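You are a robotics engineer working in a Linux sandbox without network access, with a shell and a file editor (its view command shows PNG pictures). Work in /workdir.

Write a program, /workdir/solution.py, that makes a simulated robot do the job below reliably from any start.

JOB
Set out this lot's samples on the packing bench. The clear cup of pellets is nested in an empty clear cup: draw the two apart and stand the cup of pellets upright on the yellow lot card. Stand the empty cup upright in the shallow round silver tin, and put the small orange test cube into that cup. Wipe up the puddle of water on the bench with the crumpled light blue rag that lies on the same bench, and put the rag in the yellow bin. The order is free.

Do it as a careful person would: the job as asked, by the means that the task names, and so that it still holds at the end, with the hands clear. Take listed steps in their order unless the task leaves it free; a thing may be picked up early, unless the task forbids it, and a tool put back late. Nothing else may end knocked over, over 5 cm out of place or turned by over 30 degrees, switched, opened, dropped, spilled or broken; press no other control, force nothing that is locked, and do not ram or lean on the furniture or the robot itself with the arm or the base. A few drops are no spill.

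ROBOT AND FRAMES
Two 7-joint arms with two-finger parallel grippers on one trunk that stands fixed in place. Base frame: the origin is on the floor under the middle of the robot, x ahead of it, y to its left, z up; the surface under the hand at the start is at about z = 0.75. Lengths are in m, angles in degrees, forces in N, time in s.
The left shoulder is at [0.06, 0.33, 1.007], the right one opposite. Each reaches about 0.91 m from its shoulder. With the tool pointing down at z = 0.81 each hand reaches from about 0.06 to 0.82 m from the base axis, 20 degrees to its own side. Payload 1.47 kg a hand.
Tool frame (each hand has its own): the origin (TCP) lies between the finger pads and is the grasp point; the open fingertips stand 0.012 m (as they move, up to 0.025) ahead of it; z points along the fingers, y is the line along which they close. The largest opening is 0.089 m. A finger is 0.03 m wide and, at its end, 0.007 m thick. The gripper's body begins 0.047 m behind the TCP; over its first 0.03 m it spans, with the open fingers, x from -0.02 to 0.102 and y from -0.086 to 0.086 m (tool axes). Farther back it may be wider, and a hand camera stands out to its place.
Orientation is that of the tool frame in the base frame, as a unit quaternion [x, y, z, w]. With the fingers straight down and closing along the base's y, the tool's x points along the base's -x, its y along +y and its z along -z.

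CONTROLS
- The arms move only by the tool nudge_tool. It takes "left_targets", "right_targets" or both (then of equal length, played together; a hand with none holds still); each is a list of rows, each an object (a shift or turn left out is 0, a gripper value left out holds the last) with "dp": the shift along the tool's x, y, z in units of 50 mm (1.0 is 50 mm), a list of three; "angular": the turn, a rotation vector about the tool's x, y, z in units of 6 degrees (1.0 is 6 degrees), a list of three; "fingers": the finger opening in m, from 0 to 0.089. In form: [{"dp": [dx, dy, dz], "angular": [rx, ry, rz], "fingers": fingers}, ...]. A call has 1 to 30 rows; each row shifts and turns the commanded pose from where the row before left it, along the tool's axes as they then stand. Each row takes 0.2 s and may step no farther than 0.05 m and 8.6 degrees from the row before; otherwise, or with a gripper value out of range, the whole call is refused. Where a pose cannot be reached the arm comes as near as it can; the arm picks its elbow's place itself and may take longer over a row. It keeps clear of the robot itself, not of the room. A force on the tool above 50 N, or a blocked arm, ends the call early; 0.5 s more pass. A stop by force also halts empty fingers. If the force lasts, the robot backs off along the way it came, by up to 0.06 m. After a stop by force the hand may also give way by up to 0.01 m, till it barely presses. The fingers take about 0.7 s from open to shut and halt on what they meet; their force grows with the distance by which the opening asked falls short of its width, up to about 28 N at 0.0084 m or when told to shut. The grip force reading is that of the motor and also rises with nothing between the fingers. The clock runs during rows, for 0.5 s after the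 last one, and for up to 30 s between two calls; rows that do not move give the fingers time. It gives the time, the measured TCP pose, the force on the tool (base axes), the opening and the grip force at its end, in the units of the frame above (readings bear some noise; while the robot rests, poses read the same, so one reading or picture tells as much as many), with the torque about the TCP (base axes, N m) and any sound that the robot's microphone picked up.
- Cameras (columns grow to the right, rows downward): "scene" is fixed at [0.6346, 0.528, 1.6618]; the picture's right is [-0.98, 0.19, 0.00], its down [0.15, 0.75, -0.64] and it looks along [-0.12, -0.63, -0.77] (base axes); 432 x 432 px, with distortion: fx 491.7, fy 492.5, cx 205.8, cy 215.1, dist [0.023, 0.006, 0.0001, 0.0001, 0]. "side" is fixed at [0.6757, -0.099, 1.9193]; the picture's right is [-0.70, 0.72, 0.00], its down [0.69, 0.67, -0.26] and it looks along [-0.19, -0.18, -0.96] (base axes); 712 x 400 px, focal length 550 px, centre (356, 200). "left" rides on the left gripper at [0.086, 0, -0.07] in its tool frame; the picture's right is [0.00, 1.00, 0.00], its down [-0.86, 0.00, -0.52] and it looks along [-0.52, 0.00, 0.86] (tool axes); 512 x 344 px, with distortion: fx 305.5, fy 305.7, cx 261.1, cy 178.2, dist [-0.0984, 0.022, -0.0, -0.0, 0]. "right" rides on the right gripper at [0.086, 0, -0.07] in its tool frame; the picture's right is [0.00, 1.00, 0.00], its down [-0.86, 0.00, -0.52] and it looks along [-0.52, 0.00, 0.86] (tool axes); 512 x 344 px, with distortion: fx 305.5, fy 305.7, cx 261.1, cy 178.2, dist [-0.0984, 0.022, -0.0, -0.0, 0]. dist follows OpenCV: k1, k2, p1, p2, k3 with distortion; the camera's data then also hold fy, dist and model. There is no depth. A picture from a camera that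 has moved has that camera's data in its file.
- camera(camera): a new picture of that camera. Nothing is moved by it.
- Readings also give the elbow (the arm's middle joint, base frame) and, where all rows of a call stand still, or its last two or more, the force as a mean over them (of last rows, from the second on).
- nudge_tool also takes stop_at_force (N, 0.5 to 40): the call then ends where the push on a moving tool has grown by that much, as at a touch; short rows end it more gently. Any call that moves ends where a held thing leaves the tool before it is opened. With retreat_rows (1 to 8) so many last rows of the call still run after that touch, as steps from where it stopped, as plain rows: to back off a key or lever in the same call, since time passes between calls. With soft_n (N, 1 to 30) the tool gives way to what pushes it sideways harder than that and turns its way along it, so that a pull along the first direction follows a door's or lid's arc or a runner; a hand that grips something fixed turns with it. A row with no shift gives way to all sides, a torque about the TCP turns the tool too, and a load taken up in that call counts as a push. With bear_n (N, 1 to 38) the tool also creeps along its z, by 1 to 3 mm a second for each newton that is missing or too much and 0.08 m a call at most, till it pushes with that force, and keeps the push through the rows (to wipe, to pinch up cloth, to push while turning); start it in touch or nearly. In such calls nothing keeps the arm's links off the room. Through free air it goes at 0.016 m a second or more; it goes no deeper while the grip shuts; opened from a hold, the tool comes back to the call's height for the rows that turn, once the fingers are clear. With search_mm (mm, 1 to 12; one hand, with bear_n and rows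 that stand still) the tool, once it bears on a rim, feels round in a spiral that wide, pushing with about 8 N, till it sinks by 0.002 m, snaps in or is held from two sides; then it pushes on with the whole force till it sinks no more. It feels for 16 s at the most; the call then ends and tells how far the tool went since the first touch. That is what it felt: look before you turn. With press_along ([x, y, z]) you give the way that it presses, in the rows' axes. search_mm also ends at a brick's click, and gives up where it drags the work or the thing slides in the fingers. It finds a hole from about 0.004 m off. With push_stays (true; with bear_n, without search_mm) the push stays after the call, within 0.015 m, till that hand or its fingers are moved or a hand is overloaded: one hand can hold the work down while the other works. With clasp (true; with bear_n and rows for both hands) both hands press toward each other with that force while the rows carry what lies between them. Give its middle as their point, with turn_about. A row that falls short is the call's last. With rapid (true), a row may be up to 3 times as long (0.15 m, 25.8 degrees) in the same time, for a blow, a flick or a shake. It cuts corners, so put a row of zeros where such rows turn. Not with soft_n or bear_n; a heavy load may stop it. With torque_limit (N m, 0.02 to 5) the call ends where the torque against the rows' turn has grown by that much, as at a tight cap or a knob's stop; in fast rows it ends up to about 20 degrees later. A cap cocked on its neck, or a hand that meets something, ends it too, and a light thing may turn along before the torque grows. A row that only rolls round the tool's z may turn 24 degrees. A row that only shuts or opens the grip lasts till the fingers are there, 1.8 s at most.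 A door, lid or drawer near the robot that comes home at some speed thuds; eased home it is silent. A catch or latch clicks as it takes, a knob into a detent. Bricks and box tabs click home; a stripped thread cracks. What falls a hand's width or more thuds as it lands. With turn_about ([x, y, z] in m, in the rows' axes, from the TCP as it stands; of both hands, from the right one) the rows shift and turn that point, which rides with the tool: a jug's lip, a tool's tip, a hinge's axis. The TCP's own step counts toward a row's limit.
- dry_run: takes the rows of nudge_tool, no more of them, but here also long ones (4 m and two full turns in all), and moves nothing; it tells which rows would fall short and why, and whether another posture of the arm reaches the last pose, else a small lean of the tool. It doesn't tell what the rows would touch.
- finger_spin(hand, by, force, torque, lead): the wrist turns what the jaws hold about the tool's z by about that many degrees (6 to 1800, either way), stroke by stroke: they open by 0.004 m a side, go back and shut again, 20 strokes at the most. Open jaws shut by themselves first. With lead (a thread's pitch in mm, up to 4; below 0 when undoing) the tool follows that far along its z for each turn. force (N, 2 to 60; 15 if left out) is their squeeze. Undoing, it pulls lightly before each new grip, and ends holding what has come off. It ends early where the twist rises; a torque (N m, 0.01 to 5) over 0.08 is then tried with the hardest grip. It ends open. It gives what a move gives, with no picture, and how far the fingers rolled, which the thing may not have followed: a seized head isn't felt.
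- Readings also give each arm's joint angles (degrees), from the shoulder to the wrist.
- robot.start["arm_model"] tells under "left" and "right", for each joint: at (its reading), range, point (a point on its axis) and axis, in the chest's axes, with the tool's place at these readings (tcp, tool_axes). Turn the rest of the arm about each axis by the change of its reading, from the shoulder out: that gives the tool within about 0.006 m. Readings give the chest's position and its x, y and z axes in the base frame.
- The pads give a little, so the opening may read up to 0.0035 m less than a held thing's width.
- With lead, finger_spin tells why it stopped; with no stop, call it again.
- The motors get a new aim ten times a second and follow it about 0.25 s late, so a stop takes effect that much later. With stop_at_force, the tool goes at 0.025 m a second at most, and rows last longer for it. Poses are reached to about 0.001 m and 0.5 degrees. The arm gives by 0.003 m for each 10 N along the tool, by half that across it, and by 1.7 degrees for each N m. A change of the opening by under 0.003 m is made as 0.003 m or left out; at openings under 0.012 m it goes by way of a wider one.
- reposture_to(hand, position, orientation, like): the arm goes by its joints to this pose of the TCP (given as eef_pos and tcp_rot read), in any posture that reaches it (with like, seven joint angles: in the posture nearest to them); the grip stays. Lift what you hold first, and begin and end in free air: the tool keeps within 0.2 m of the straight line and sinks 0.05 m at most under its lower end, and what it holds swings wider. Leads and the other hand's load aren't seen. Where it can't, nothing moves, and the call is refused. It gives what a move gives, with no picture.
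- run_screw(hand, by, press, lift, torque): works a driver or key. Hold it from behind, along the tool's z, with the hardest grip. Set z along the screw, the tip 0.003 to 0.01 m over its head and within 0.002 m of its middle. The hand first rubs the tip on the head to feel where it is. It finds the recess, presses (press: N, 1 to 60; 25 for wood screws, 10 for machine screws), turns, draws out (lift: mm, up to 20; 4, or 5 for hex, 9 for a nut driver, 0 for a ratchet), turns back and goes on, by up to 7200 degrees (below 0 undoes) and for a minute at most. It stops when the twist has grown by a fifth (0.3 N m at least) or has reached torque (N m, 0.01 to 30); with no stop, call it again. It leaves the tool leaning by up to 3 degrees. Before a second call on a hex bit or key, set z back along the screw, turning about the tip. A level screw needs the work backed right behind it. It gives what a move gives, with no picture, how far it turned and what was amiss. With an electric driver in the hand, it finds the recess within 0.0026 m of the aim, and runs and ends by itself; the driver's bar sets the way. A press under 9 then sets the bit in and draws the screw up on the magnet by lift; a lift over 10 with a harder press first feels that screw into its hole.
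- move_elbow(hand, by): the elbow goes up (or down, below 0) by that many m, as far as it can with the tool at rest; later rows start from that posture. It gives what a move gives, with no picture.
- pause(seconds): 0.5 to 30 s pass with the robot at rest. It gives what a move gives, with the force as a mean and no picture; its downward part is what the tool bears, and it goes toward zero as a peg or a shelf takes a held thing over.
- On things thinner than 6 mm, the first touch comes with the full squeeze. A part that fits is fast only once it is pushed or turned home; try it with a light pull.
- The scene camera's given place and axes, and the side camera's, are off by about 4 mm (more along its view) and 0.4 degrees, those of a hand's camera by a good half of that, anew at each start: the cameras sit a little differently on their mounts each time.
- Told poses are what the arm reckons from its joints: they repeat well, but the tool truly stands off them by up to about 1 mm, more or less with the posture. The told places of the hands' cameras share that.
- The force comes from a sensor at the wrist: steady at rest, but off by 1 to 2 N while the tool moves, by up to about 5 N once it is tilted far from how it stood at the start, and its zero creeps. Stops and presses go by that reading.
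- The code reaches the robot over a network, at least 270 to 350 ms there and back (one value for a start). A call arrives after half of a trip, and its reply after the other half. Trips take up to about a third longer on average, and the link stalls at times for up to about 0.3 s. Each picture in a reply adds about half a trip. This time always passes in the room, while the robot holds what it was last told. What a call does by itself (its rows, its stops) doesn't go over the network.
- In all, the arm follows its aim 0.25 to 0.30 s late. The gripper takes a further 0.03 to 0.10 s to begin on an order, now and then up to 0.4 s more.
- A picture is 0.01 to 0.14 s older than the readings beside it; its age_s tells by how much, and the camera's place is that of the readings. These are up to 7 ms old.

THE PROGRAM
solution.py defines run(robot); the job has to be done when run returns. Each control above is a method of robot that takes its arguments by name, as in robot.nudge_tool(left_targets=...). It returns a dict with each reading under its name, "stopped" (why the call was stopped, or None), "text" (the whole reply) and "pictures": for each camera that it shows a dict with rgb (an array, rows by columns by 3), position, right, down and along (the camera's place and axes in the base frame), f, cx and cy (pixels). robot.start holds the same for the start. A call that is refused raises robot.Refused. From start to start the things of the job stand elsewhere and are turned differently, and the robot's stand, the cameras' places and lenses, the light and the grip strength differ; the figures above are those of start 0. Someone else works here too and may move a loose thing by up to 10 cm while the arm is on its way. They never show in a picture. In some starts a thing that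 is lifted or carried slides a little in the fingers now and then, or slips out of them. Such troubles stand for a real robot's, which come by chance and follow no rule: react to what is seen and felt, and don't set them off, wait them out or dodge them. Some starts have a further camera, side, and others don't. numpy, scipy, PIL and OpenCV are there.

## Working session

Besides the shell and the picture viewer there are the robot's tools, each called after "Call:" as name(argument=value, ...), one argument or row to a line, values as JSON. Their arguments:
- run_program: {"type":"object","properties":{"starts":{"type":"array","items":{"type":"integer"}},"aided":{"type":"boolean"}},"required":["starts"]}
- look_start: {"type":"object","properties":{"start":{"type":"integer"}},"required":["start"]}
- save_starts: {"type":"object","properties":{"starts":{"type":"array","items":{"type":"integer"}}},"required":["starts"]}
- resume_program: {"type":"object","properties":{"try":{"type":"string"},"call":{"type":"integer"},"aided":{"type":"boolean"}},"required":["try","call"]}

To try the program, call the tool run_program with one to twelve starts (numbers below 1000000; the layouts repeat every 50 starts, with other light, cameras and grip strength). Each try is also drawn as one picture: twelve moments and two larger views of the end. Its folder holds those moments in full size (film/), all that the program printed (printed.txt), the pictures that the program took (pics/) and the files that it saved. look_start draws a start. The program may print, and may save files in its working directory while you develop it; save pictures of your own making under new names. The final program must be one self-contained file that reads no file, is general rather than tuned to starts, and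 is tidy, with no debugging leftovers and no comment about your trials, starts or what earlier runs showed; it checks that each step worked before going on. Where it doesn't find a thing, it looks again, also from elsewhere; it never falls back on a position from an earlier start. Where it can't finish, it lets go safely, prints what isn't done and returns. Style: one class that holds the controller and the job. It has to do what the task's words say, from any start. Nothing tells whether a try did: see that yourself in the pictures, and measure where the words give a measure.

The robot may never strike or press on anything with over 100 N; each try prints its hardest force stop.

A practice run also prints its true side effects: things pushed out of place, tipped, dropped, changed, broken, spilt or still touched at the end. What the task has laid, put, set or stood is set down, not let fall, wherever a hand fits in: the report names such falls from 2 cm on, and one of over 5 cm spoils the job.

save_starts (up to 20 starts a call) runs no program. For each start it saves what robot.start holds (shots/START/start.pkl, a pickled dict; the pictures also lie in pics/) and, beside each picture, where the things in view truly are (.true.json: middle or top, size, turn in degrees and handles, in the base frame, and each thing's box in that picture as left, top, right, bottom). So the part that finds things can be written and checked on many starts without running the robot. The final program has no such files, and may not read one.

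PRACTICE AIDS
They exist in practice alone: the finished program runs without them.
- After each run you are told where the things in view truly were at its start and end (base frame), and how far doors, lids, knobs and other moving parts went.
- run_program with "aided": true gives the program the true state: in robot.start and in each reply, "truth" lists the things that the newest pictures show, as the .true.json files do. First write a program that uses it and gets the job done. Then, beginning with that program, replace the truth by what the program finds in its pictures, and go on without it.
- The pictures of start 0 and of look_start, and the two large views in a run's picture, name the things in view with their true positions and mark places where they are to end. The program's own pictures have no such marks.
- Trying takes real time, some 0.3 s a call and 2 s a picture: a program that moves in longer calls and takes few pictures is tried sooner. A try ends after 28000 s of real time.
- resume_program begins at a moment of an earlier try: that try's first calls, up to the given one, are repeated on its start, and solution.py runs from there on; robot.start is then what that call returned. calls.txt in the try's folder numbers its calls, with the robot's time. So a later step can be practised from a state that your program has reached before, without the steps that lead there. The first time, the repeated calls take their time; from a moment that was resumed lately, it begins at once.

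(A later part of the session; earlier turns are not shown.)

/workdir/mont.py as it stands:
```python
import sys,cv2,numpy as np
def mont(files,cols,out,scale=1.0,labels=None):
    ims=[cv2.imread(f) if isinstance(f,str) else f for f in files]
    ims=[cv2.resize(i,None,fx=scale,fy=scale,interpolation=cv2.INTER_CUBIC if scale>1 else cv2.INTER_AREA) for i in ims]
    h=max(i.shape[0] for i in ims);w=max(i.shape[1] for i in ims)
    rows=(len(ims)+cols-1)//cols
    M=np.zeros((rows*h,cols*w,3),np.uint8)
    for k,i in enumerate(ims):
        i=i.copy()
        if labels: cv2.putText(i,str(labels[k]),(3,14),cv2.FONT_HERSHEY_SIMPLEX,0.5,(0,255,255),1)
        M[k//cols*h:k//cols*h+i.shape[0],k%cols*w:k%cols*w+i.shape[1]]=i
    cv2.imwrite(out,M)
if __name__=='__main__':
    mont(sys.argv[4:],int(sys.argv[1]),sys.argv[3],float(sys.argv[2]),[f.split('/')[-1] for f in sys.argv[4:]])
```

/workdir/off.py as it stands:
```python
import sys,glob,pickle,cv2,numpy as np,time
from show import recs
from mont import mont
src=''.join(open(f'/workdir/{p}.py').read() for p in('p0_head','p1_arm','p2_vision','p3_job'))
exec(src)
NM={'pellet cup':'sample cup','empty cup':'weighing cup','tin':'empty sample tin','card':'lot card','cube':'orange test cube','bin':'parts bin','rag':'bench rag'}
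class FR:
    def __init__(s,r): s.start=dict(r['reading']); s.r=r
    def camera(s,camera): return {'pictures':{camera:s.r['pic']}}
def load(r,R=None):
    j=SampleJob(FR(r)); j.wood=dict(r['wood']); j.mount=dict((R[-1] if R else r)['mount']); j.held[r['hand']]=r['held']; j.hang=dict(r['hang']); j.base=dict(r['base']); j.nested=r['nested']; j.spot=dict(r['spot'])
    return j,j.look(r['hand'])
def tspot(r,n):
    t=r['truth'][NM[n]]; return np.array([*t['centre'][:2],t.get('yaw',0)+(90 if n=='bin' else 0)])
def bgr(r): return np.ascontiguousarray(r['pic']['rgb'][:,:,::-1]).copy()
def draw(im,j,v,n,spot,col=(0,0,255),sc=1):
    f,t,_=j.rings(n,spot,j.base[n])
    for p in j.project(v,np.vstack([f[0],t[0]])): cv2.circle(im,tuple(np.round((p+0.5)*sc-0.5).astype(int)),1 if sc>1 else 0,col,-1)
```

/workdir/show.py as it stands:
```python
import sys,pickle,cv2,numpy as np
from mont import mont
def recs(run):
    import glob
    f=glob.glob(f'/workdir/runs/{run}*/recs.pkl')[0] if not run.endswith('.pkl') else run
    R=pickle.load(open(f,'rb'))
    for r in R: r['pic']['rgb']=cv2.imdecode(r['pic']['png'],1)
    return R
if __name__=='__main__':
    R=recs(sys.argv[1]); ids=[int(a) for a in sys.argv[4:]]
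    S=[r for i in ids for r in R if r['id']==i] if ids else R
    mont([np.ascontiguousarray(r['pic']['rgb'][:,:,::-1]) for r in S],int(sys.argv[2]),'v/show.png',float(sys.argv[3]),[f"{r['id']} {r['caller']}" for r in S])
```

Call:
run_program(
  starts=[44,4,5,6,7,8,9,10,11,35],
  aided=true,
)

```text
start 44: the program ran to its end; ended at 568 s after 296 calls; force stops 0; side effects: none; picture: runs/014_start44/film.png
truly, at the start (base frame, m): sample cup middle [0.45, -0.13, 0.799], turned -90.0 degrees; lot card middle [0.39, 0.024, 0.75], turned -133.0 degrees; weighing cup middle [0.45, -0.13, 0.79], turned -90.0 degrees; empty sample tin middle [0.394, 0.205, 0.761], turned -147.0 degrees; orange test cube middle [0.488, -0.043, 0.76], turned -118.0 degrees; bench rag middle [0.798, -0.529, 0.759], its own corners [[0.761, -0.478, 0.751], [0.742, -0.554, 0.751], [0.843, -0.566, 0.751], [0.854, -0.526, 0.752]], 33% lying open; parts bin middle [0.433, -0.279, 0.787], turned -171.0 degrees; bagged spool middle [0.66, -0.01, 0.781], turned -70.0 degrees; desiccant sachet middle [0.6, -0.25, 0.753]; desiccant sachet middle [0.6, -0.18, 0.753]
truly, at the end (base frame, m): sample cup middle [0.39, 0.023, 0.796], turned -90.0 degrees; lot card middle [0.39, 0.024, 0.75], turned -133.0 degrees; weighing cup middle [0.393, 0.205, 0.794], turned -67.0 degrees; empty sample tin middle [0.394, 0.205, 0.761], turned -147.0 degrees; orange test cube middle [0.392, 0.204, 0.768], turned 76.0 degrees; bench rag middle [0.432, -0.283, 0.768], its own corners [[0.445, -0.231, 0.754], [0.413, -0.246, 0.754], [0.438, -0.328, 0.754], [0.446, -0.304, 0.773]], 31% lying open; parts bin middle [0.433, -0.279, 0.787], turned -171.0 degrees; code scanner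 scan button middle [0.6, 0.49, 0.829], slid to -0.0 (shut 0.0, open 0.005); desiccant carton middle [0.5, -0.705, 0.842], turned -93.0 degrees
truly, parts that move: mailer box lid turns from 0 (shut) to 150 (open) degrees: 115 at the start, 110 to 115 on the way, 115 at the end; code scanner scan button slides from 0 (shut) to 5 (open) mm: -0 at the start, -0 to -0 on the way, -0 at the end; mailer box lid turns from 0 (shut) to 150 (open) degrees: 110.3 at the start, 110.3 to 110.3 on the way, 110.3 at the end; mailer box lid turns from 0 (shut) to 150 (open) degrees: 110 at the start, 110 to 110 on the way, 110 at the end; mailer box tuck flap turns from 90 (shut) to 0 (open) degrees: -0 at the start, -0 to -0 on the way, -0 at the end
[90 160s] SETBACK the empty cup is not to be seen in the tin
[137 262s] SETBACK it does not look done
[175 349s] SETBACK it does not look done
[216 421s] SETBACK the empty cup is nowhere to be seen
[243 470s] SETBACK the empty cup is nowhere to be seen
[266 511s] SETBACK the empty cup is nowhere to be seen
[291 559s] SETBACK the empty cup is nowhere to be seen
Done: stand the cup of pellets on the card.
Not done: stand the empty cup in the tin (the empty cup is nowhere to be seen).
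Done: put the cube into the empty cup.
Done: wipe up the puddle.
Done: put the rag in the bin.

start 4: the program ran to its end; ended at 451 s after 248 calls; force stops 0; side effects: none; picture: runs/014_start4/film.png
truly, at the start (base frame, m): sample cup middle [0.4, -0.13, 0.799], turned -90.0 degrees; lot card middle [0.339, 0.095, 0.75], turned 33.0 degrees; weighing cup middle [0.4, -0.13, 0.79], turned -90.0 degrees; empty sample tin middle [0.368, 0.285, 0.761], turned -147.0 degrees; orange test cube middle [0.345, -0.007, 0.76], turned 98.0 degrees; bench rag middle [0.748, -0.529, 0.759], its own corners [[0.711, -0.478, 0.751], [0.692, -0.554, 0.751], [0.793, -0.566, 0.751], [0.804, -0.526, 0.752]], 33% lying open; parts bin middle [0.299, -0.277, 0.787], turned -89.0 degrees; desiccant sachet middle [0.55, -0.25, 0.753]; desiccant sachet middle [0.55, -0.18, 0.753]; bagged spool middle [0.61, -0.01, 0.781], turned -70.0 degrees; desiccant sachet middle [0.64, -0.25, 0.753]; desiccant sachet middle [0.64, -0.18, 0.753]
truly, at the end (base frame, m): sample cup middle [0.34, 0.095, 0.796], turned -75.0 degrees; lot card middle [0.339, 0.095, 0.75], turned 33.0 degrees; weighing cup middle [0.369, 0.284, 0.794], turned -49.0 degrees; empty sample tin middle [0.368, 0.285, 0.761], turned -147.0 degrees; orange test cube middle [0.37, 0.284, 0.768], turned 0.0 degrees; bench rag middle [0.301, -0.267, 0.765], its own corners [[0.272, -0.241, 0.765], [0.279, -0.274, 0.754], [0.355, -0.279, 0.755], [0.321, -0.25, 0.764]], 24% lying open; parts bin middle [0.299, -0.278, 0.787], turned -89.0 degrees; code scanner scan button middle [0.55, 0.49, 0.829], slid to -0.0 (shut 0.0, open 0.005); desiccant carton middle [0.45, -0.705, 0.842], turned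 -93.0 degrees; mailer box middle [0.625, 0.28, 0.783], turned -90.0 degrees; desiccant sachet middle [0.55, -0.25, 0.753]
truly, parts that move: code scanner scan button slides from 0 (shut) to 5 (open) mm: -0 at the start, -0 to -0 on the way, -0 at the end; mailer box lid turns from 0 (shut) to 150 (open) degrees: 115 at the start, 110 to 115 on the way, 115 at the end; mailer box lid turns from 0 (shut) to 150 (open) degrees: 110 at the start, 110 to 110 on the way, 110 at the end; mailer box lid turns from 0 (shut) to 150 (open) degrees: 110.3 at the start, 110.3 to 110.3 on the way, 110.3 at the end
[120 240s] SETBACK it does not look done
[159 342s] SETBACK it does not look done
[180 370s] SETBACK the empty cup cannot be made out from close by
[201 394s] SETBACK the empty cup cannot be made out from close by
[222 418s] SETBACK the empty cup cannot be made out from close by
[243 443s] SETBACK the empty cup cannot be made out from close by
Done: stand the cup of pellets on the card.
Not done: stand the empty cup in the tin (the empty cup cannot be made out from close by).
Done: put the cube into the empty cup.
Done: wipe up the puddle.
Done: put the rag in the bin.

start 5: the program ran to its end; ended at 408 s after 246 calls; force stops 0; side effects: none; picture: runs/014_start5/film.png
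truly, at the start (base frame, m): sample cup middle [0.4, -0.08, 0.799], turned -90.0 degrees; lot card middle [0.296, -0.029, 0.75], turned 91.0 degrees; weighing cup middle [0.4, -0.08, 0.79], turned -90.0 degrees; empty sample tin middle [0.364, 0.345, 0.761], turned 107.0 degrees; orange test cube middle [0.258, 0.245, 0.76], turned 34.0 degrees; bench rag middle [0.748, -0.479, 0.759], its own corners [[0.711, -0.428, 0.751], [0.692, -0.504, 0.751], [0.793, -0.516, 0.751], [0.804, -0.476, 0.752]], 33% lying open; parts bin middle [0.317, -0.228, 0.787], turned 50.0 degrees; desiccant carton middle [0.45, -0.655, 0.842], turned -93.0 degrees; desiccant sachet middle [0.55, -0.2, 0.753]; desiccant sachet middle [0.64, -0.2, 0.753]; bagged spool middle [0.61, 0.04, 0.781], turned -70.0 degrees; mailer box middle [0.775, -0.701, 1.113], turned -90.0 degrees; desiccant sachet middle [0.55, -0.13, 0.753]; mailer box middle [0.775, -0.697, 1.179], turned -90.0 degrees; mailer box middle [0.775, -0.712, 1.047], turned -90.0 degrees; mailer box middle [0.775, -0.718, 0.981], turned -90.0 degrees
truly, at the end (base frame, m): sample cup middle [0.296, -0.03, 0.796], turned -90.0 degrees; lot card middle [0.296, -0.029, 0.75], turned 91.0 degrees; weighing cup middle [0.365, 0.347, 0.794], turned -34.0 degrees; empty sample tin middle [0.364, 0.345, 0.761], turned 107.0 degrees; orange test cube middle [0.363, 0.346, 0.768], turned 14.0 degrees; bench rag middle [0.319, -0.236, 0.765], its own corners [[0.295, -0.202, 0.754], [0.29, -0.224, 0.754], [0.351, -0.268, 0.762], [0.37, -0.235, 0.754]], 37% lying open; parts bin middle [0.316, -0.229, 0.787], turned 50.0 degrees; desiccant carton middle [0.45, -0.655, 0.842], turned -93.0 degrees; code scanner scan button middle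 [0.55, 0.54, 0.829], slid to -0.0 (shut 0.0, open 0.005); mailer box middle [0.625, 0.33, 0.783], turned -90.0 degrees
truly, parts that move: code scanner scan button slides from 0 (shut) to 5 (open) mm: -0 at the start, -0 to -0 on the way, -0 at the end; mailer box lid turns from 0 (shut) to 150 (open) degrees: 115 at the start, 110 to 115 on the way, 115 at the end; code scanner power switch turns from 0 (shut) to 50 (open) degrees: 50 at the start, 50 to 50 on the way, 50 at the end; mailer box lid turns from 0 (shut) to 150 (open) degrees: 110 at the start, 110 to 110 on the way, 110 at the end; mailer box lid turns from 0 (shut) to 150 (open) degrees: 110.3 at the start, 110.3 to 110.3 on the way, 110.3 at the end
[121 237s] SETBACK it does not look done
[153 304s] SETBACK it does not look done
[174 329s] SETBACK the empty cup cannot be made out from close by
[199 356s] SETBACK the empty cup cannot be made out from close by
[220 379s] SETBACK the empty cup cannot be made out from close by
[241 400s] SETBACK the empty cup cannot be made out from close by
Done: stand the cup of pellets on the card.
Not done: stand the empty cup in the tin (the empty cup cannot be made out from close by).
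Done: put the cube into the empty cup.
Done: wipe up the puddle.
Done: put the rag in the bin.

start 6: the program ran to its end; ended at 307 s after 159 calls; force stops 0; side effects: none; picture: runs/014_start6/film.png
truly, at the start (base frame, m): sample cup middle [0.4, -0.08, 0.799], turned -90.0 degrees; lot card middle [0.33, 0.188, 0.75], turned 30.0 degrees; weighing cup middle [0.4, -0.08, 0.79], turned -90.0 degrees; empty sample tin middle [0.39, 0.405, 0.761], turned 64.0 degrees; orange test cube middle [0.259, -0.102, 0.76], turned -109.0 degrees; bench rag middle [0.748, -0.479, 0.759], its own corners [[0.711, -0.428, 0.751], [0.692, -0.504, 0.751], [0.793, -0.516, 0.751], [0.804, -0.476, 0.752]], 33% lying open; parts bin middle [0.315, -0.193, 0.787], turned 83.0 degrees; bagged spool middle [0.61, 0.04, 0.781], turned -70.0 degrees; desiccant sachet middle [0.55, -0.13, 0.753]; desiccant sachet middle [0.55, -0.2, 0.753]; desiccant sachet middle [0.64, -0.13, 0.753]
truly, at the end (base frame, m): sample cup middle [0.331, 0.187, 0.796], turned -64.0 degrees; lot card middle [0.33, 0.188, 0.75], turned 30.0 degrees; weighing cup middle [0.393, 0.402, 0.794], turned -74.0 degrees; empty sample tin middle [0.39, 0.405, 0.761], turned 64.0 degrees; orange test cube middle [0.394, 0.401, 0.768], turned -151.0 degrees; bench rag middle [0.327, -0.196, 0.773], its own corners [[0.297, -0.173, 0.754], [0.29, -0.203, 0.754], [0.365, -0.188, 0.754], [0.319, -0.181, 0.765]], 26% lying open; parts bin middle [0.315, -0.193, 0.787], turned 83.0 degrees; desiccant carton middle [0.45, -0.655, 0.842], turned -93.0 degrees; code scanner scan button middle [0.55, 0.54, 0.829], slid to -0.0 (shut 0.0, open 0.005); mailer box middle [0.625, 0.33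, 0.783], turned -90.0 degrees
truly, parts that move: code scanner scan button slides from 0 (shut) to 5 (open) mm: -0 at the start, -0 to -0 on the way, -0 at the end; code scanner power switch turns from 0 (shut) to 50 (open) degrees: 50 at the start, 50 to 50 on the way, 50 at the end; mailer box lid turns from 0 (shut) to 150 (open) degrees: 115 at the start, 110 to 115 on the way, 115 at the end; mailer box lid turns from 0 (shut) to 150 (open) degrees: 110 at the start, 110 to 110 on the way, 110 at the end; mailer box lid turns from 0 (shut) to 150 (open) degrees: 110.3 at the start, 110.3 to 110.3 on the way, 110.3 at the end
[120 225s] SETBACK it does not look done
Done: stand the cup of pellets on the card.
Done: stand the empty cup in the tin.
Done: put the cube into the empty cup.
Done: wipe up the puddle.
Done: put the rag in the bin.

start 7: the program ran to its end; ended at 436 s after 251 calls; force stops 0; side effects: none; picture: runs/014_start7/film.png
truly, at the start (base frame, m): sample cup middle [0.4, -0.08, 0.799], turned -90.0 degrees; lot card middle [0.42, 0.1, 0.75], turned -90.0 degrees; weighing cup middle [0.4, -0.08, 0.79], turned -90.0 degrees; empty sample tin middle [0.291, 0.17, 0.761], turned 8.0 degrees; orange test cube middle [0.299, -0.022, 0.76], turned -29.0 degrees; bench rag middle [0.748, -0.479, 0.759], its own corners [[0.711, -0.428, 0.751], [0.692, -0.504, 0.751], [0.793, -0.516, 0.751], [0.804, -0.476, 0.752]], 33% lying open; parts bin middle [0.33, -0.24, 0.787], turned -2.0 degrees; bagged spool middle [0.61, 0.04, 0.781], turned -70.0 degrees; desiccant sachet middle [0.55, -0.13, 0.753]; mailer box middle [0.625, 0.33, 0.783], turned -90.0 degrees; mailer box lid middle [0.773, 0.33, 0.918], turned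 to 115.0 degrees (shut 0.0, open 150.0); desiccant sachet middle [0.64, -0.13, 0.753]; desiccant sachet middle [0.55, -0.2, 0.753]; mailer box tuck flap middle [0.835, 0.33, 1.037], turned to -0.0 degrees (shut 90.0, open 0.0)
truly, at the end (base frame, m): sample cup middle [0.42, 0.099, 0.796], turned -60.0 degrees; lot card middle [0.42, 0.1, 0.75], turned -90.0 degrees; weighing cup middle [0.29, 0.169, 0.794], turned -60.0 degrees; empty sample tin middle [0.291, 0.17, 0.761], turned 8.0 degrees; orange test cube middle [0.287, 0.169, 0.768], turned -13.0 degrees; bench rag middle [0.326, -0.245, 0.77], its own corners [[0.338, -0.199, 0.754], [0.331, -0.203, 0.754], [0.298, -0.295, 0.754], [0.321, -0.291, 0.763]], 28% lying open; parts bin middle [0.33, -0.24, 0.787], turned -2.0 degrees; desiccant carton middle [0.45, -0.655, 0.842], turned -93.0 degrees; code scanner scan button middle [0.55, 0.54, 0.829], slid to -0.0 (shut 0.0, open 0.005); mailer box middle [0.625, 0.33, 0.783], turned -90.0 degrees
truly, parts that move: mailer box lid turns from 0 (shut) to 150 (open) degrees: 115 at the start, 110 to 115 on the way, 115 at the end; mailer box tuck flap turns from 90 (shut) to 0 (open) degrees: -0 at the start, -0 to -0 on the way, -0 at the end; code scanner scan button slides from 0 (shut) to 5 (open) mm: -0 at the start, -0 to -0 on the way, -0 at the end; mailer box lid turns from 0 (shut) to 150 (open) degrees: 110 at the start, 110 to 110 on the way, 110 at the end; mailer box lid turns from 0 (shut) to 150 (open) degrees: 110.3 at the start, 110.3 to 110.3 on the way, 110.3 at the end
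[120 219s] SETBACK it does not look done
[162 335s] SETBACK it does not look done
[183 360s] SETBACK the empty cup cannot be made out from close by
[204 382s] SETBACK the empty cup cannot be made out from close by
[225 405s] SETBACK the empty cup cannot be made out from close by
[246 427s] SETBACK the empty cup cannot be made out from close by
Done: stand the cup of pellets on the card.
Not done: stand the empty cup in the tin (the empty cup cannot be made out from close by).
Done: put the cube into the empty cup.
Done: wipe up the puddle.
Done: put the rag in the bin.

start 8: the program ran to its end; ended at 358 s after 165 calls; force stops 0; side effects: none; picture: runs/014_start8/film.png
truly, at the start (base frame, m): sample cup middle [0.4, -0.08, 0.799], turned -90.0 degrees; lot card middle [0.4, 0.287, 0.75], turned -137.0 degrees; weighing cup middle [0.4, -0.08, 0.79], turned -90.0 degrees; empty sample tin middle [0.418, 0.467, 0.761], turned 67.0 degrees; orange test cube middle [0.28, -0.043, 0.76], turned 161.0 degrees; bench rag middle [0.748, -0.479, 0.759], its own corners [[0.711, -0.428, 0.751], [0.692, -0.504, 0.751], [0.793, -0.516, 0.751], [0.804, -0.476, 0.752]], 33% lying open; parts bin middle [0.355, -0.234, 0.787], turned -55.0 degrees; bagged spool middle [0.61, 0.04, 0.781], turned -70.0 degrees; desiccant sachet middle [0.55, -0.2, 0.753]; desiccant sachet middle [0.55, -0.13, 0.753]; desiccant sachet middle [0.64, -0.2, 0.753]; mailer box middle [0.625, 0.33, 0.783], turned -90.0 degrees
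truly, at the end (base frame, m): sample cup middle [0.401, 0.287, 0.796], turned -45.0 degrees; lot card middle [0.4, 0.287, 0.75], turned -137.0 degrees; weighing cup middle [0.419, 0.465, 0.794], turned -16.0 degrees; empty sample tin middle [0.418, 0.467, 0.761], turned 67.0 degrees; orange test cube middle [0.419, 0.465, 0.768], turned -147.0 degrees; bench rag middle [0.35, -0.234, 0.768], its own corners [[0.401, -0.253, 0.754], [0.366, -0.199, 0.754], [0.298, -0.25, 0.758], [0.327, -0.265, 0.763]], 29% lying open; parts bin middle [0.357, -0.236, 0.787], turned -55.0 degrees; desiccant carton middle [0.45, -0.655, 0.842], turned -93.0 degrees; code scanner scan button middle [0.55, 0.54, 0.829], slid to -0.0 (shut 0.0, open 0.005); mailer box middle [0.625, 0.33, 0.783], turned -90.0 degrees
truly, parts that move: code scanner scan button slides from 0 (shut) to 5 (open) mm: -0 at the start, -0 to -0 on the way, -0 at the end; mailer box lid turns from 0 (shut) to 150 (open) degrees: 115 at the start, 110 to 115 on the way, 115 at the end; mailer box tuck flap turns from 90 (shut) to 0 (open) degrees: -0 at the start, -0 to -0 on the way, -0 at the end; code scanner power switch turns from 0 (shut) to 50 (open) degrees: 50 at the start, 50 to 50 on the way, 50 at the end; mailer box lid turns from 0 (shut) to 150 (open) degrees: 110 at the start, 110 to 110 on the way, 110 at the end; mailer box lid turns from 0 (shut) to 150 (open) degrees: 110.3 at the start, 110.3 to 110.3 on the way, 110.3 at the end
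[120 239s] SETBACK it does not look done
Done: stand the cup of pellets on the card.
Done: stand the empty cup in the tin.
Done: put the cube into the empty cup.
Done: wipe up the puddle.
Done: put the rag in the bin.

start 9: the program ran to its end; ended at 310 s after 155 calls; force stops 0; side effects: none; picture: runs/014_start9/film.png
truly, at the start (base frame, m): sample cup middle [0.35, -0.03, 0.799], turned -90.0 degrees; lot card middle [0.349, 0.116, 0.75], turned -86.0 degrees; weighing cup middle [0.35, -0.03, 0.79], turned -90.0 degrees; empty sample tin middle [0.322, 0.432, 0.761], turned 81.0 degrees; orange test cube middle [0.2, 0.078, 0.76], turned -71.0 degrees; bench rag middle [0.698, -0.429, 0.759], its own corners [[0.661, -0.378, 0.751], [0.642, -0.454, 0.751], [0.744, -0.466, 0.751], [0.754, -0.426, 0.752]], 33% lying open; parts bin middle [0.384, -0.161, 0.787], turned 5.0 degrees; desiccant sachet middle [0.5, -0.15, 0.753]; bagged spool middle [0.56, 0.09, 0.781], turned -70.0 degrees; desiccant sachet middle [0.5, -0.08, 0.753]; desiccant sachet middle [0.59, -0.15, 0.753]; desiccant sachet middle [0.59, -0.08, 0.753]; desiccant carton middle [0.4, -0.605, 0.842], turned -93.0 degrees
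truly, at the end (base frame, m): sample cup middle [0.349, 0.115, 0.796], turned -75.0 degrees; lot card middle [0.349, 0.116, 0.75], turned -86.0 degrees; weighing cup middle [0.32, 0.434, 0.794], turned -16.0 degrees; empty sample tin middle [0.322, 0.432, 0.761], turned 81.0 degrees; orange test cube middle [0.313, 0.436, 0.768], turned -65.0 degrees; bench rag middle [0.379, -0.161, 0.772], its own corners [[0.402, -0.127, 0.754], [0.358, -0.134, 0.754], [0.386, -0.194, 0.754], [0.384, -0.189, 0.766]], 21% lying open; parts bin middle [0.384, -0.161, 0.787], turned 5.0 degrees; desiccant carton middle [0.4, -0.605, 0.842], turned -93.0 degrees; code scanner scan button middle [0.5, 0.59, 0.829], slid to -0.0 (shut 0.0, open 0.005); mailer box middle [0.575, 0.38, 0.783], turned -90.0 degrees; mailer box middle [0.725, -0.651, 1.113], turned -90.0 degrees; mailer box middle [0.725, -0.647, 1.179], turned -90.0 degrees; mailer box lid middle [0.723, 0.38, 0.918], turned to 115.0 degrees (shut 0.0, open 150.0); mailer box middle [0.725, -0.662, 1.047], turned -90.0 degrees; mailer box tuck flap middle [0.785, 0.38, 1.037], turned to -0.0 degrees (shut 90.0, open 0.0); mailer box middle [0.725, -0.668, 0.981], turned -90.0 degrees
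truly, parts that move: code scanner scan button slides from 0 (shut) to 5 (open) mm: -0 at the start, -0 to -0 on the way, -0 at the end; mailer box lid turns from 0 (shut) to 150 (open) degrees: 115 at the start, 110 to 115 on the way, 115 at the end; mailer box tuck flap turns from 90 (shut) to 0 (open) degrees: -0 at the start, -0 to -0 on the way, -0 at the end; code scanner power switch turns from 0 (shut) to 50 (open) degrees: 50 at the start, 50 to 50 on the way, 50 at the end
[119 220s] SETBACK it does not look done
Done: stand the cup of pellets on the card.
Done: stand the empty cup in the tin.
Done: put the cube into the empty cup.
Done: wipe up the puddle.
Done: put the rag in the bin.

start 10: the program ran to its end; ended at 360 s after 196 calls; force stops 0; side effects: none; picture: runs/014_start10/film.png
truly, at the start (base frame, m): sample cup middle [0.4, -0.08, 0.799], turned -90.0 degrees; lot card middle [0.395, 0.134, 0.75], turned -177.0 degrees; weighing cup middle [0.4, -0.08, 0.79], turned -90.0 degrees; empty sample tin middle [0.418, 0.349, 0.761], turned -92.0 degrees; orange test cube middle [0.351, 0.033, 0.76], turned -164.0 degrees; bench rag middle [0.748, -0.479, 0.759], its own corners [[0.711, -0.428, 0.751], [0.692, -0.504, 0.751], [0.793, -0.516, 0.751], [0.804, -0.476, 0.752]], 33% lying open; parts bin middle [0.302, -0.211, 0.787], turned 103.0 degrees; bagged spool middle [0.61, 0.04, 0.781], turned -70.0 degrees; desiccant sachet middle [0.55, -0.2, 0.753]; desiccant sachet middle [0.55, -0.13, 0.753]; desiccant sachet middle [0.64, -0.2, 0.753]
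truly, at the end (base frame, m): sample cup middle [0.396, 0.134, 0.796], turned -60.0 degrees; lot card middle [0.395, 0.134, 0.75], turned -177.0 degrees; weighing cup middle [0.417, 0.349, 0.794], turned -31.0 degrees; empty sample tin middle [0.418, 0.349, 0.761], turned -92.0 degrees; orange test cube middle [0.417, 0.349, 0.768], turned -161.0 degrees; bench rag middle [0.286, -0.218, 0.77], its own corners [[0.266, -0.214, 0.756], [0.253, -0.246, 0.762], [0.336, -0.217, 0.754], [0.262, -0.2, 0.754]], 32% lying open; parts bin middle [0.302, -0.209, 0.787], turned 103.0 degrees; desiccant carton middle [0.45, -0.655, 0.842], turned -93.0 degrees; code scanner scan button middle [0.55, 0.54, 0.829], slid to -0.0 (shut 0.0, open 0.005); mailer box middle [0.625, 0.33, 0.783], turned -90.0 degrees
truly, parts that move: code scanner scan button slides from 0 (shut) to 5 (open) mm: -0 at the start, -0 to -0 on the way, -0 at the end; mailer box lid turns from 0 (shut) to 150 (open) degrees: 115 at the start, 110 to 115 on the way, 115 at the end; mailer box tuck flap turns from 90 (shut) to 0 (open) degrees: -0 at the start, -0 to -0 on the way, -0 at the end; code scanner power switch turns from 0 (shut) to 50 (open) degrees: 50 at the start, 50 to 50 on the way, 50 at the end; mailer box lid turns from 0 (shut) to 150 (open) degrees: 110 at the start, 110 to 110 on the way, 110 at the end; mailer box lid turns from 0 (shut) to 150 (open) degrees: 110.3 at the start, 110.3 to 110.3 on the way, 110.3 at the end
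[118 217s] SETBACK it does not look done
[156 302s] SETBACK it does not look done
Done: stand the cup of pellets on the card.
Done: stand the empty cup in the tin.
Done: put the cube into the empty cup.
Done: wipe up the puddle.
Done: put the rag in the bin.

start 11: the program ran to its end; ended at 558 s after 414 calls; force stops 0; side effects: none; picture: runs/014_start11/film.png
truly, at the start (base frame, m): sample cup middle [0.4, -0.08, 0.799], turned -90.0 degrees; lot card middle [0.329, 0.045, 0.75], turned 82.0 degrees; weighing cup middle [0.4, -0.08, 0.79], turned -90.0 degrees; empty sample tin middle [0.345, 0.217, 0.761], turned -180.0 degrees; orange test cube middle [0.419, 0.223, 0.76], turned 122.0 degrees; bench rag middle [0.748, -0.479, 0.759], its own corners [[0.711, -0.428, 0.751], [0.692, -0.504, 0.751], [0.793, -0.516, 0.751], [0.804, -0.476, 0.752]], 33% lying open; parts bin middle [0.298, -0.246, 0.787], turned -138.0 degrees; desiccant carton middle [0.45, -0.655, 0.842], turned -93.0 degrees; desiccant sachet middle [0.55, -0.2, 0.753]; desiccant sachet middle [0.55, -0.13, 0.753]; desiccant sachet middle [0.64, -0.2, 0.753]
truly, at the end (base frame, m): sample cup middle [0.33, 0.044, 0.796], turned -75.0 degrees; lot card middle [0.329, 0.045, 0.75], turned 82.0 degrees; weighing cup middle [0.345, 0.216, 0.794], turned -60.0 degrees; empty sample tin middle [0.345, 0.217, 0.761], turned -180.0 degrees; orange test cube middle [0.419, 0.223, 0.76], turned 122.0 degrees; bench rag middle [0.289, -0.242, 0.768], its own corners [[0.255, -0.219, 0.76], [0.256, -0.221, 0.754], [0.311, -0.296, 0.754], [0.334, -0.263, 0.754]], 28% lying open; parts bin middle [0.298, -0.246, 0.787], turned -138.0 degrees; desiccant carton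 middle [0.45, -0.655, 0.842], turned -93.0 degrees; code scanner scan button middle [0.55, 0.54, 0.829], slid to -0.0 (shut 0.0, open 0.005); mailer box middle [0.625, 0.33, 0.783], turned -90.0 degrees
truly, parts that move: code scanner scan button slides from 0 (shut) to 5 (open) mm: -0 at the start, -0 to -0 on the way, -0 at the end; mailer box lid turns from 0 (shut) to 150 (open) degrees: 115 at the start, 110 to 115 on the way, 115 at the end; mailer box tuck flap turns from 90 (shut) to 0 (open) degrees: -0 at the start, -0 to -0 on the way, -0 at the end; mailer box lid turns from 0 (shut) to 150 (open) degrees: 110 at the start, 110 to 110 on the way, 110 at the end; mailer box lid turns from 0 (shut) to 150 (open) degrees: 110.3 at the start, 110.3 to 110.3 on the way, 110.3 at the end
[90 142s] SETBACK the cube cannot be made out from close by
[119 173s] SETBACK the cube cannot be made out from close by
[148 204s] SETBACK the cube cannot be made out from close by
[177 235s] SETBACK the cube cannot be made out from close by
[206 266s] SETBACK the cube cannot be made out from close by
[240 343s] SETBACK it does not look done
[296 430s] SETBACK the cube cannot be made out from close by
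[325 461s] SETBACK the cube cannot be made out from close by
[354 492s] SETBACK the cube cannot be made out from close by
[383 522s] SETBACK the cube cannot be made out from close by
[412 553s] SETBACK the cube cannot be made out from close by
Done: stand the cup of pellets on the card.
Done: stand the empty cup in the tin.
Not done: put the cube into the empty cup (the cube cannot be made out from close by).
Done: wipe up the puddle.
Done: put the rag in the bin.

start 35: the program ran to its end; ended at 870 s after 369 calls; force stops 0; side effects: none; picture: runs/014_start35/film.png
truly, at the start (base frame, m): sample cup middle [0.4, -0.13, 0.799], turned -90.0 degrees; lot card middle [0.347, 0.012, 0.75], turned 78.0 degrees; weighing cup middle [0.4, -0.13, 0.79], turned -90.0 degrees; empty sample tin middle [0.428, 0.311, 0.761], turned -96.0 degrees; orange test cube middle [0.337, -0.199, 0.76], turned 117.0 degrees; bench rag middle [0.748, -0.529, 0.759], its own corners [[0.711, -0.478, 0.751], [0.692, -0.554, 0.751], [0.793, -0.566, 0.751], [0.804, -0.526, 0.752]], 33% lying open; parts bin middle [0.37, -0.291, 0.787], turned 108.0 degrees; desiccant carton middle [0.45, -0.705, 0.842], turned -93.0 degrees; bagged spool middle [0.61, -0.01, 0.781], turned -70.0 degrees; desiccant sachet middle [0.55, -0.25, 0.753]; desiccant sachet middle [0.64, -0.25, 0.753]; mailer box middle [0.775, -0.751, 1.113], turned -90.0 degrees; mailer box middle [0.775, -0.762, 1.047], turned -90.0 degrees; desiccant sachet middle [0.55, -0.18, 0.753]; mailer box middle [0.775, -0.747, 1.179], turned -90.0 degrees; mailer box middle [0.775, -0.768, 0.981], turned -90.0 degrees
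truly, at the end (base frame, m): sample cup middle [0.348, 0.011, 0.796], turned -75.0 degrees; lot card middle [0.347, 0.012, 0.75], turned 78.0 degrees; weighing cup middle [0.431, 0.311, 0.794], turned -31.0 degrees; empty sample tin middle [0.428, 0.311, 0.761], turned -96.0 degrees; orange test cube middle [0.433, 0.312, 0.768], turned 10.0 degrees; bench rag middle [0.742, -0.519, 0.766], its own corners [[0.705, -0.478, 0.769], [0.721, -0.554, 0.751], [0.769, -0.564, 0.751], [0.786, -0.504, 0.751]], 34% lying open; parts bin middle [0.37, -0.291, 0.787], turned 108.0 degrees; code scanner scan button middle [0.55, 0.49, 0.829], slid to -0.0 (shut 0.0, open 0.005); desiccant carton middle [0.45, -0.705, 0.842], turned -93.0 degrees; mailer box middle [0.625, 0.28, 0.783], turned -90.0 degrees; desiccant sachet middle [0.55, -0.25, 0.753]
truly, parts that move: code scanner scan button slides from 0 (shut) to 5 (open) mm: -0 at the start, -0 to -0 on the way, -0 at the end; mailer box lid turns from 0 (shut) to 150 (open) degrees: 115 at the start, 110 to 115 on the way, 115 at the end; mailer box tuck flap turns from 90 (shut) to 0 (open) degrees: -0 at the start, -0 to -0 on the way, -0 at the end; mailer box lid turns from 0 (shut) to 150 (open) degrees: 110 at the start, 110 to 110 on the way, 110 at the end; mailer box lid turns from 0 (shut) to 150 (open) degrees: 110.3 at the start, 110.3 to 110.3 on the way, 110.3 at the end
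[109 218s] SETBACK the cube cannot be made out from close by
[236 509s] SETBACK the bin cannot be made out from close by
[265 588s] SETBACK the bin cannot be made out from close by
[294 668s] SETBACK the bin cannot be made out from close by
[323 748s] SETBACK the bin cannot be made out from close by
[352 827s] SETBACK the bin cannot be made out from close by
Done: stand the cup of pellets on the card.
Done: stand the empty cup in the tin.
Done: put the cube into the empty cup.
Done: wipe up the puddle.
Not done: put the rag in the bin (the bin cannot be made out from close by).
```

```bash
cd /workdir && cat > lg.sh <<'E'
#!/bin/bash
# lg.sh run from to [all]
f=$(ls -d runs/$1*|head -1)/log.txt
awk -v a=$2 -v b=$3 '{n=substr($1,2)+0; if(n>=a&&n<=b)print}' $f | { if [ "$4" = all ]; then cat; else grep -v -E "^\[[0-9]+ [0-9]+s\] (   |look)"; fi; } | cut -c1-${W:-190}
E
chmod +x lg.sh; ./lg.sh 014_start4 145 181; echo; ./lg.sh 014_start11 60 90; echo; ./lg.sh 014_start35 60 125; ./lg.sh 014_start35 200 236; echo; ./lg.sh 014_start44 80 95; for s in 44 4 5 6 7 8 9 10 11 35; do echo $s; grep wet runs/014_start$s/log.txt | sed -n '3,$p' | cut -c1-150; done
```

```text
[150 325s] see bin in 150 [ 0.298  -0.2777  1.9   ] err [-1.   0.3] yaw 1 [0.95 1.  ] cpu 0.3
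[150 325s] rag in bin True
[153 332s] see pellet cup in 153 [0.3399 0.0948 0.    ] err [-0.1 -0.2] [0.97 1.  ] cpu 0.1
[153 332s] see card in 153 [ 0.3394  0.0948 33.1   ] err [ 0.4 -0.2] yaw 0 [0.92 1.  ] cpu 0.1
[155 335s] see tin in 155 NO  [0.45 0.67] cpu 0.1
[157 339s] see tin in 157 NO  [0.2  0.44] cpu 0.1
[159 342s] see tin in 159 NO  [0.26 0.76] cpu 0.0
[159 342s] SETBACK it does not look done
[162 350s] see empty cup in 162 [0.3598 0.2835 0.    ] err [-9.2 -0.5] [0.82 1.  ] cpu 0.0
[163 350s] turn empty cup [0. 0.]
[165 353s] see empty cup in 165 NO  [0.41 0.87] cpu 0.1
[167 356s] see empty cup in 167 [0.3568 0.283  0.    ] err [-12.2  -1. ] [0.78 1.  ] cpu 0.0
[168 356s] turn empty cup [0. 0.]
[170 359s] see empty cup in 170 NO  [0.45 0.88] cpu 0.1
[172 361s] see empty cup in 172 [0.3558 0.283  0.    ] err [-13.2  -1. ] [0.79 1.  ] cpu 0.0
[173 361s] turn empty cup [0. 0.]
[175 364s] see empty cup in 175 NO  [0.3  0.48] cpu 0.0
[177 367s] see empty cup in 177 [0.3558 0.2832 0.    ] err [-13.2  -0.7] [0.79 1.  ] cpu 0.0
[178 367s] turn empty cup [0. 0.]
[180 370s] see empty cup in 180 NO  [0.42 0.87] cpu 0.1
[180 370s] SETBACK the empty cup cannot be made out from close by

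[63 114s] see tin in 63 [0.3435 0.2163 0.    ] err [-1.5 -0.7] [0.74 1.  ] cpu 0.0
[63 114s] see empty cup in 63 [0.3437 0.2158 0.    ] err [-1.3 -0.2] [0.98 0.98] cpu 0.0
[65 116s] see cube in 65 [ 0.4188  0.222  33.1   ] err [-0.3 -1. ] yaw 1 [0.89 0.98] cpu 0.1
[66 116s] turn cube [9. 0.]
[69 120s] see cube in 69 NO  [0.52 0.53] cpu 0.2
[72 123s] see cube in 72 [ 0.4185  0.2223 32.5   ] err [-0.5 -0.7] yaw 0 [0.89 0.96] cpu 0.1
[73 123s] turn cube [8. 0.]
[76 127s] see cube in 76 NO  [0.52 0.52] cpu 0.2
[79 130s] see cube in 79 [ 0.4188  0.222  31.9   ] err [-0.3 -1. ] yaw -0 [0.89 0.97] cpu 0.1
[80 130s] turn cube [8. 0.]
[83 134s] see cube in 83 NO  [0.52 0.51] cpu 0.2
[86 138s] see cube in 86 [ 0.4188  0.2223 32.5   ] err [-0.3 -0.7] yaw 0 [0.89 0.97] cpu 0.1
[87 138s] turn cube [8. 0.]
[90 142s] see cube in 90 NO  [0.52 0.51] cpu 0.2
[90 142s] SETBACK the cube cannot be made out from close by

[65 121s] see tin in 65 [0.4275 0.3105 0.    ] err [-0.5 -0.5] [0.77 1.  ] cpu 0.0
[65 121s] see empty cup in 65 [0.4302 0.3113 0.    ] err [0.3 0.3] [1. 1.] cpu 0.0
[67 126s] see cube in 67 [ 0.337 -0.199 31.3  ] err [-0.  0.] yaw 4 [0.88 0.96] cpu 0.1
[68 126s] turn cube [121.   0.]
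[72 137s] see cube in 72 [ 0.3375 -0.1978 28.2   ] err [0.5 1.3] yaw 1 [0.87 0.97] cpu 0.2
[75 141s] see cube in 75 NO  [0.62 0.45] cpu 0.3
[79 152s] see cube in 79 [ 0.3367 -0.1992 31.3   ] err [-0.3 -0.3] yaw 4 [0.88 0.94] cpu 0.1
[80 152s] turn cube [121.   0.]
[84 163s] see cube in 84 [ 0.3372 -0.198  28.8   ] err [0.2 1. ] yaw 2 [0.88 0.97] cpu 0.2
[86 166s] see cube in 86 NO  [0.62 0.46] cpu 0.4
[90 177s] see cube in 90 [ 0.337  -0.1995 31.3   ] err [-0.  -0.5] yaw 4 [0.88 0.94] cpu 0.1
[91 177s] turn cube [121.   0.]
[95 188s] see cube in 95 [ 0.3375 -0.198  29.3   ] err [0.5 1. ] yaw 2 [0.88 0.96] cpu 0.2
[98 192s] see cube in 98 NO  [0.62 0.53] cpu 0.4
[102 204s] see cube in 102 [ 0.3367 -0.1992 27.4   ] err [-0.3 -0.3] yaw 0 [0.89 0.96] cpu 0.1
[103 204s] turn cube [117.   0.]
[107 215s] see cube in 107 [ 0.3375 -0.1978 28.7   ] err [0.5 1.3] yaw 2 [0.89 0.97] cpu 0.2
[109 218s] see cube in 109 NO  [0.64 0.45] cpu 0.3
[109 218s] SETBACK the cube cannot be made out from close by
[114 231s] see cube in 114 [ 0.337  -0.1992 31.9   ] err [-0.  -0.3] yaw 5 [0.88 0.96] cpu 0.1
[115 231s] turn cube [122.   0.]
[119 242s] see cube in 119 [ 0.3377 -0.1978 28.7   ] err [0.7 1.3] yaw 2 [0.88 0.97] cpu 0.2
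[122 246s] see cube in 122 NO  [0.63 0.49] cpu 0.3
[207 434s] wet []
[209 436s] wet []
[211 440s] see bin in 211 [ 0.37   -0.2903 17.5   ] err [0.  0.7] yaw -0 [0.96 1.  ] cpu 0.3
[212 440s] turn bin [-162.    0.]
[215 450s] see bin in 215 [ 0.4048 -0.2805 17.5   ] err [34.8 10.5] yaw -0 [0.7  0.84] cpu 0.7
[218 460s] see bin in 218 [ 0.3708 -0.29   17.5   ] err [0.8 1. ] yaw -0 [0.96 1.  ] cpu 0.2
[219 460s] turn bin [-162.    0.]
[222 470s] see bin in 222 [ 0.404 -0.281 18.1  ] err [34. 10.] yaw 0 [0.73 0.83] cpu 0.6
[225 480s] see bin in 225 [ 0.3705 -0.2898 17.5   ] err [0.5 1.2] yaw -0 [0.96 1.  ] cpu 0.3
[226 480s] turn bin [-162.    0.]
[229 489s] see bin in 229 [ 0.4033 -0.281  17.5   ] err [33.3 10. ] yaw -0 [0.73 0.83] cpu 0.6
[232 499s] see bin in 232 [ 0.3708 -0.29   17.5   ] err [0.8 1. ] yaw -0 [0.96 1.  ] cpu 0.2
[233 499s] turn bin [-162.    0.]
[236 509s] see bin in 236 [ 0.4028 -0.2812 17.5   ] err [32.8  9.7] yaw -0 [0.73 0.82] cpu 0.6
[236 509s] SETBACK the bin cannot be made out from close by

[81 141s] see cube in 81 [ 4.888e-01 -4.450e-02  6.240e+01] err [ 0.8 -1.5] yaw 0 [0.85 0.73] cpu 0.3
[86 156s] see tin in 86 [0.3923 0.2043 0.    ] err [-1.7 -0.7] [0.75 0.93] cpu 0.0
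[87 156s] turn tin [-15.   0.]
[89 158s] see tin in 89 [0.3918 0.2048 0.    ] err [-2.2 -0.2] [0.78 1.  ] cpu 0.0
[90 160s] see tin in 89 [0.3918 0.2048 0.    ] err [-2.2 -0.2] [0.78 1.  ] cpu 0.1
[90 160s] see empty cup in 89 NO  [0.4  0.69] cpu 0.0
[90 160s] SETBACK the empty cup is not to be seen in the tin
[93 164s] see tin in 93 [0.393 0.204 0.   ] err [-1. -1.] [0.78 0.96] cpu 0.0
[94 164s] turn tin [-15.   0.]
44
[135 259s] wet [(23, [0.647, -0.493]), (22, [0.626, -0.42]), (15, [0.622, -0.473]), (7, [0.666, -0.465])]
[137 262s] wet [(44, [0.666, -0.455]), (25, [0.625, -0.422]), (21, [0.646, -0.493]), (13, [0.62, -0.474])]
[152 302s] wet []
[154 304s] wet []
4
[118 237s] wet [(690, [0.559, -0.418]), (504, [0.562, -0.485]), (14, [0.523, -0.451]), (13, [0.596, -0.439]), (6, [0.589, -0.49]), (4, [0.551, -0.465]
[120 240s] wet [(649, [0.558, -0.418]), (492, [0.562, -0.485]), (10, [0.522, -0.451]), (9, [0.596, -0.44]), (4, [0.549, -0.465]), (4, [0.589, -0.489])
[137 300s] wet []
[139 302s] wet []
5
[119 234s] wet [(19, [0.555, -0.359])]
[121 237s] wet [(21, [0.554, -0.36])]
[131 257s] wet []
[133 259s] wet []
6
[118 222s] wet [(76, [0.574, -0.423]), (47, [0.559, -0.365]), (17, [0.534, -0.397]), (4, [0.557, -0.383])]
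[120 225s] wet [(74, [0.574, -0.425]), (48, [0.559, -0.366]), (14, [0.534, -0.398]), (12, [0.6, -0.396])]
[135 265s] wet []
[137 268s] wet []
7
[118 217s] wet [(191, [0.559, -0.453]), (173, [0.558, -0.367]), (78, [0.574, -0.425]), (37, [0.601, -0.398]), (15, [0.601, -0.362]), (9, [0.677, -0.31
[120 219s] wet [(203, [0.558, -0.454]), (170, [0.557, -0.368]), (81, [0.574, -0.425]), (37, [0.601, -0.398]), (12, [0.6, -0.362]), (10, [0.617, -0.463
[139 287s] wet []
[141 290s] wet []
8
[118 236s] wet [(957, [0.575, -0.416]), (21, [0.558, -0.369])]
[120 239s] wet [(939, [0.577, -0.414]), (13, [0.559, -0.37])]
[135 291s] wet []
[137 294s] wet []
9
[117 217s] wet [(449, [0.528, -0.34]), (99, [0.5, -0.402]), (13, [0.523, -0.42]), (10, [0.541, -0.371])]
[119 220s] wet [(440, [0.526, -0.34]), (95, [0.498, -0.402]), (14, [0.521, -0.419]), (10, [0.54, -0.371])]
[133 261s] wet []
[135 264s] wet []
10
[116 215s] wet [(383, [0.574, -0.44]), (68, [0.606, -0.394])]
[118 217s] wet [(235, [0.572, -0.455]), (135, [0.579, -0.418]), (75, [0.608, -0.392])]
[131 256s] wet []
[133 259s] wet []
11
[238 341s] wet [(60, [0.571, -0.42])]
[240 343s] wet [(62, [0.571, -0.42])]
[251 366s] wet []
[253 368s] wet []
35
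[207 434s] wet []
[209 436s] wet []
```

```bash
cd /workdir && cat > pick.py <<'E'
# pick.py cols run:id[:thing] ...   crops none; draws truth rings of thing
import sys
from off import *
ims=[];labs=[];C={}
for a in sys.argv[2:]:
    run,i,*ns=a.split(':'); R=C.setdefault(run,None) or recs(run); C[run]=R
    r=[r for r in R if r['id']==int(i)][0]; im=bgr(r)
    for n in ns:
        j,v=load(r,R); draw(im,j,v,n,tspot(r,n))
    ims.append(im); labs.append(a)
mont(ims,int(sys.argv[1]),'v/show.png',1,labs)
E
python3 pick.py 3 014_start4:155 014_start4:157 014_start11:69:cube 014_start35:75 014_start35:215:bin 014_start44:89 014_start4:118 014_start8:118 014_start8:135; ./lg.sh 014_start8 95 135 all | grep -E "right [0-9]" | cut -c1-150
```

```text
[95 173s]    right 8  [0.7334, -0.4738, 0.898] F [-0.3, 0.1, 0.3] w 0.0648 g 0.1 q7 -157.8 ez 1.13  
[96 175s]    right 3  [0.7331, -0.4768, 0.8407] F [0.3, 0.0, 0.1] w 0.0648 g 0.1 q7 -155.1 ez 1.12  
[98 177s]    right 2  [0.7382, -0.4779, 0.8099] F [0.0, -0.2, 0.4] w 0.0648 g 0.1 q7 -154.9 ez 1.10  
[99 179s]    right 7 {'stop_at_force': 4.0} [0.7378, -0.478, 0.7845] F [0.0, -0.1, 0.5] w 0.0648 g 0.1 q7 -154.8 ez 1.10  
[100 181s]    right 2  [0.7379, -0.478, 0.7847] F [0.1, 0.0, 0.5] w 0.0032 g 28.0 q7 -154.8 ez 1.10  
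[101 183s]    right 7  [0.7375, -0.4768, 0.8907] F [-0.1, -0.1, -0.1] w 0.0032 g 27.6 q7 -157.0 ez 1.13  
[102 185s]    right 3  [0.7376, -0.4768, 0.9546] F [0.0, -0.2, 0.1] w 0.0032 g 27.2 q7 -160.6 ez 1.13  
[103 187s]    right 9  [0.5642, -0.3182, 0.9548] F [0.0, 0.2, 0.4] w 0.0032 g 27.4 q7 -140.7 ez 1.28  
[104 190s]    right 6  [0.565, -0.3185, 0.8097] F [0.0, -0.1, 0.4] w 0.0032 g 27.9 q7 -130.4 ez 1.24  
[105 193s]    right 11 {'stop_at_force': 3.0} [0.5653, -0.3188, 0.7832] F [-0.2, -0.4, 0.9] w 0.0032 g 28.0 q7 -127.9 ez 1.22 stopped in row 10 (right
[106 197s]    right 16 {'bear_n': 5} [0.5119, -0.4483, 0.7821] F [0.8, 1.6, 3.9] w 0.0032 g 27.5 q7 -142.6 ez 1.24  
[107 201s]    right 16 {'bear_n': 5} [0.5753, -0.3265, 0.7819] F [-2.0, -2.7, 6.6] w 0.0032 g 27.8 q7 -125.2 ez 1.21  
[108 205s]    right 16 {'bear_n': 5} [0.5322, -0.4544, 0.7819] F [0.8, 2.6, 5.3] w 0.0032 g 28.7 q7 -139.8 ez 1.22  
[109 209s]    right 16 {'bear_n': 5} [0.5938, -0.335, 0.7819] F [-1.8, -2.6, 6.0] w 0.0032 g 28.1 q7 -124.6 ez 1.19  
[110 213s]    right 16 {'bear_n': 5} [0.55, -0.4615, 0.7822] F [1.1, 2.4, 5.2] w 0.0032 g 28.3 q7 -138.6 ez 1.20  
[111 218s]    right 16 {'bear_n': 5} [0.6123, -0.3429, 0.7819] F [-1.4, -2.2, 5.5] w 0.0032 g 28.5 q7 -125.3 ez 1.17  
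[112 222s]    right 16 {'bear_n': 5} [0.5694, -0.4704, 0.7819] F [1.2, 2.4, 5.1] w 0.0032 g 27.9 q7 -137.9 ez 1.18  
[113 226s]    right 16 {'bear_n': 5} [0.6325, -0.3512, 0.7818] F [-1.3, -2.5, 5.4] w 0.0032 g 28.0 q7 -125.9 ez 1.15  
[114 230s]    right 16 {'bear_n': 5} [0.5894, -0.479, 0.7822] F [1.0, 1.8, 4.8] w 0.0032 g 28.0 q7 -138.1 ez 1.16  
[115 232s]    right 8  [0.5892, -0.4812, 0.8874] F [0.0, -0.2, -0.2] w 0.0032 g 27.9 q7 -142.6 ez 1.19  
[116 234s]    right 3  [0.589, -0.4801, 0.9552] F [0.1, 0.1, -0.2] w 0.0032 g 28.1 q7 -145.7 ez 1.22  
[117 236s]    right 6  [0.6104, -0.3253, 0.9885] F [-0.3, -0.2, 0.1] w 0.0032 g 28.5 q7 -130.5 ez 1.23  
[119 239s]    right 6  [0.548, -0.4721, 0.9893] F [0.1, 0.2, 0.1] w 0.0032 g 27.8 q7 -144.8 ez 1.24  
[122 244s]    right 7  [0.5831, -0.3038, 0.9552] F [0.0, -0.2, 0.2] w 0.0032 g 28.3 q7 -126.4 ez 1.23  
[123 246s]    right 6  [0.5831, -0.3024, 0.8095] F [-0.3, 0.2, -0.1] w 0.0032 g 28.0 q7 -119.5 ez 1.19  
[124 249s]    right 11 {'stop_at_force': 3.0} [0.5842, -0.3032, 0.7828] F [0.0, -0.4, 1.9] w 0.0032 g 28.2 q7 -118.0 ez 1.18 stopped in row 10 (right 
[125 254s]    right 21 {'bear_n': 5} [0.5021, -0.4779, 0.7815] F [0.6, 2.1, 4.7] w 0.0032 g 28.0 q7 -135.6 ez 1.20  
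[126 259s]    right 21 {'bear_n': 5} [0.5946, -0.3136, 0.7812] F [-1.9, -2.2, 6.0] w 0.0032 g 27.6 q7 -117.6 ez 1.17  
[127 264s]    right 21 {'bear_n': 5} [0.5263, -0.4858, 0.7812] F [1.6, 2.5, 5.8] w 0.0032 g 27.7 q7 -135.8 ez 1.18  
[128 269s]    right 21 {'bear_n': 5} [0.615, -0.3236, 0.7813] F [-1.5, -2.0, 4.6] w 0.0032 g 28.0 q7 -119.1 ez 1.15  
[129 275s]    right 21 {'bear_n': 5} [0.5478, -0.4962, 0.7812] F [0.8, 2.6, 5.1] w 0.0032 g 27.8 q7 -136.1 ez 1.16  
[130 280s]    right 21 {'bear_n': 5} [0.637, -0.3332, 0.7814] F [-1.5, -2.0, 4.7] w 0.0032 g 28.2 q7 -120.9 ez 1.13  
[131 285s]    right 21 {'bear_n': 5} [0.5686, -0.505, 0.7813] F [1.3, 2.3, 5.2] w 0.0032 g 27.8 q7 -137.0 ez 1.15  
[132 288s]    right 8  [0.5679, -0.508, 0.8872] F [0.0, 0.1, -0.1] w 0.0032 g 27.9 q7 -141.1 ez 1.18  
[133 289s]    right 3  [0.5678, -0.507, 0.9553] F [0.1, -0.1, -0.2] w 0.0032 g 27.9 q7 -143.5 ez 1.20  
[134 291s]    right 7  [0.6098, -0.325, 0.9896] F [0.2, -0.1, 0.2] w 0.0032 g 27.8 q7 -128.5 ez 1.21  
```

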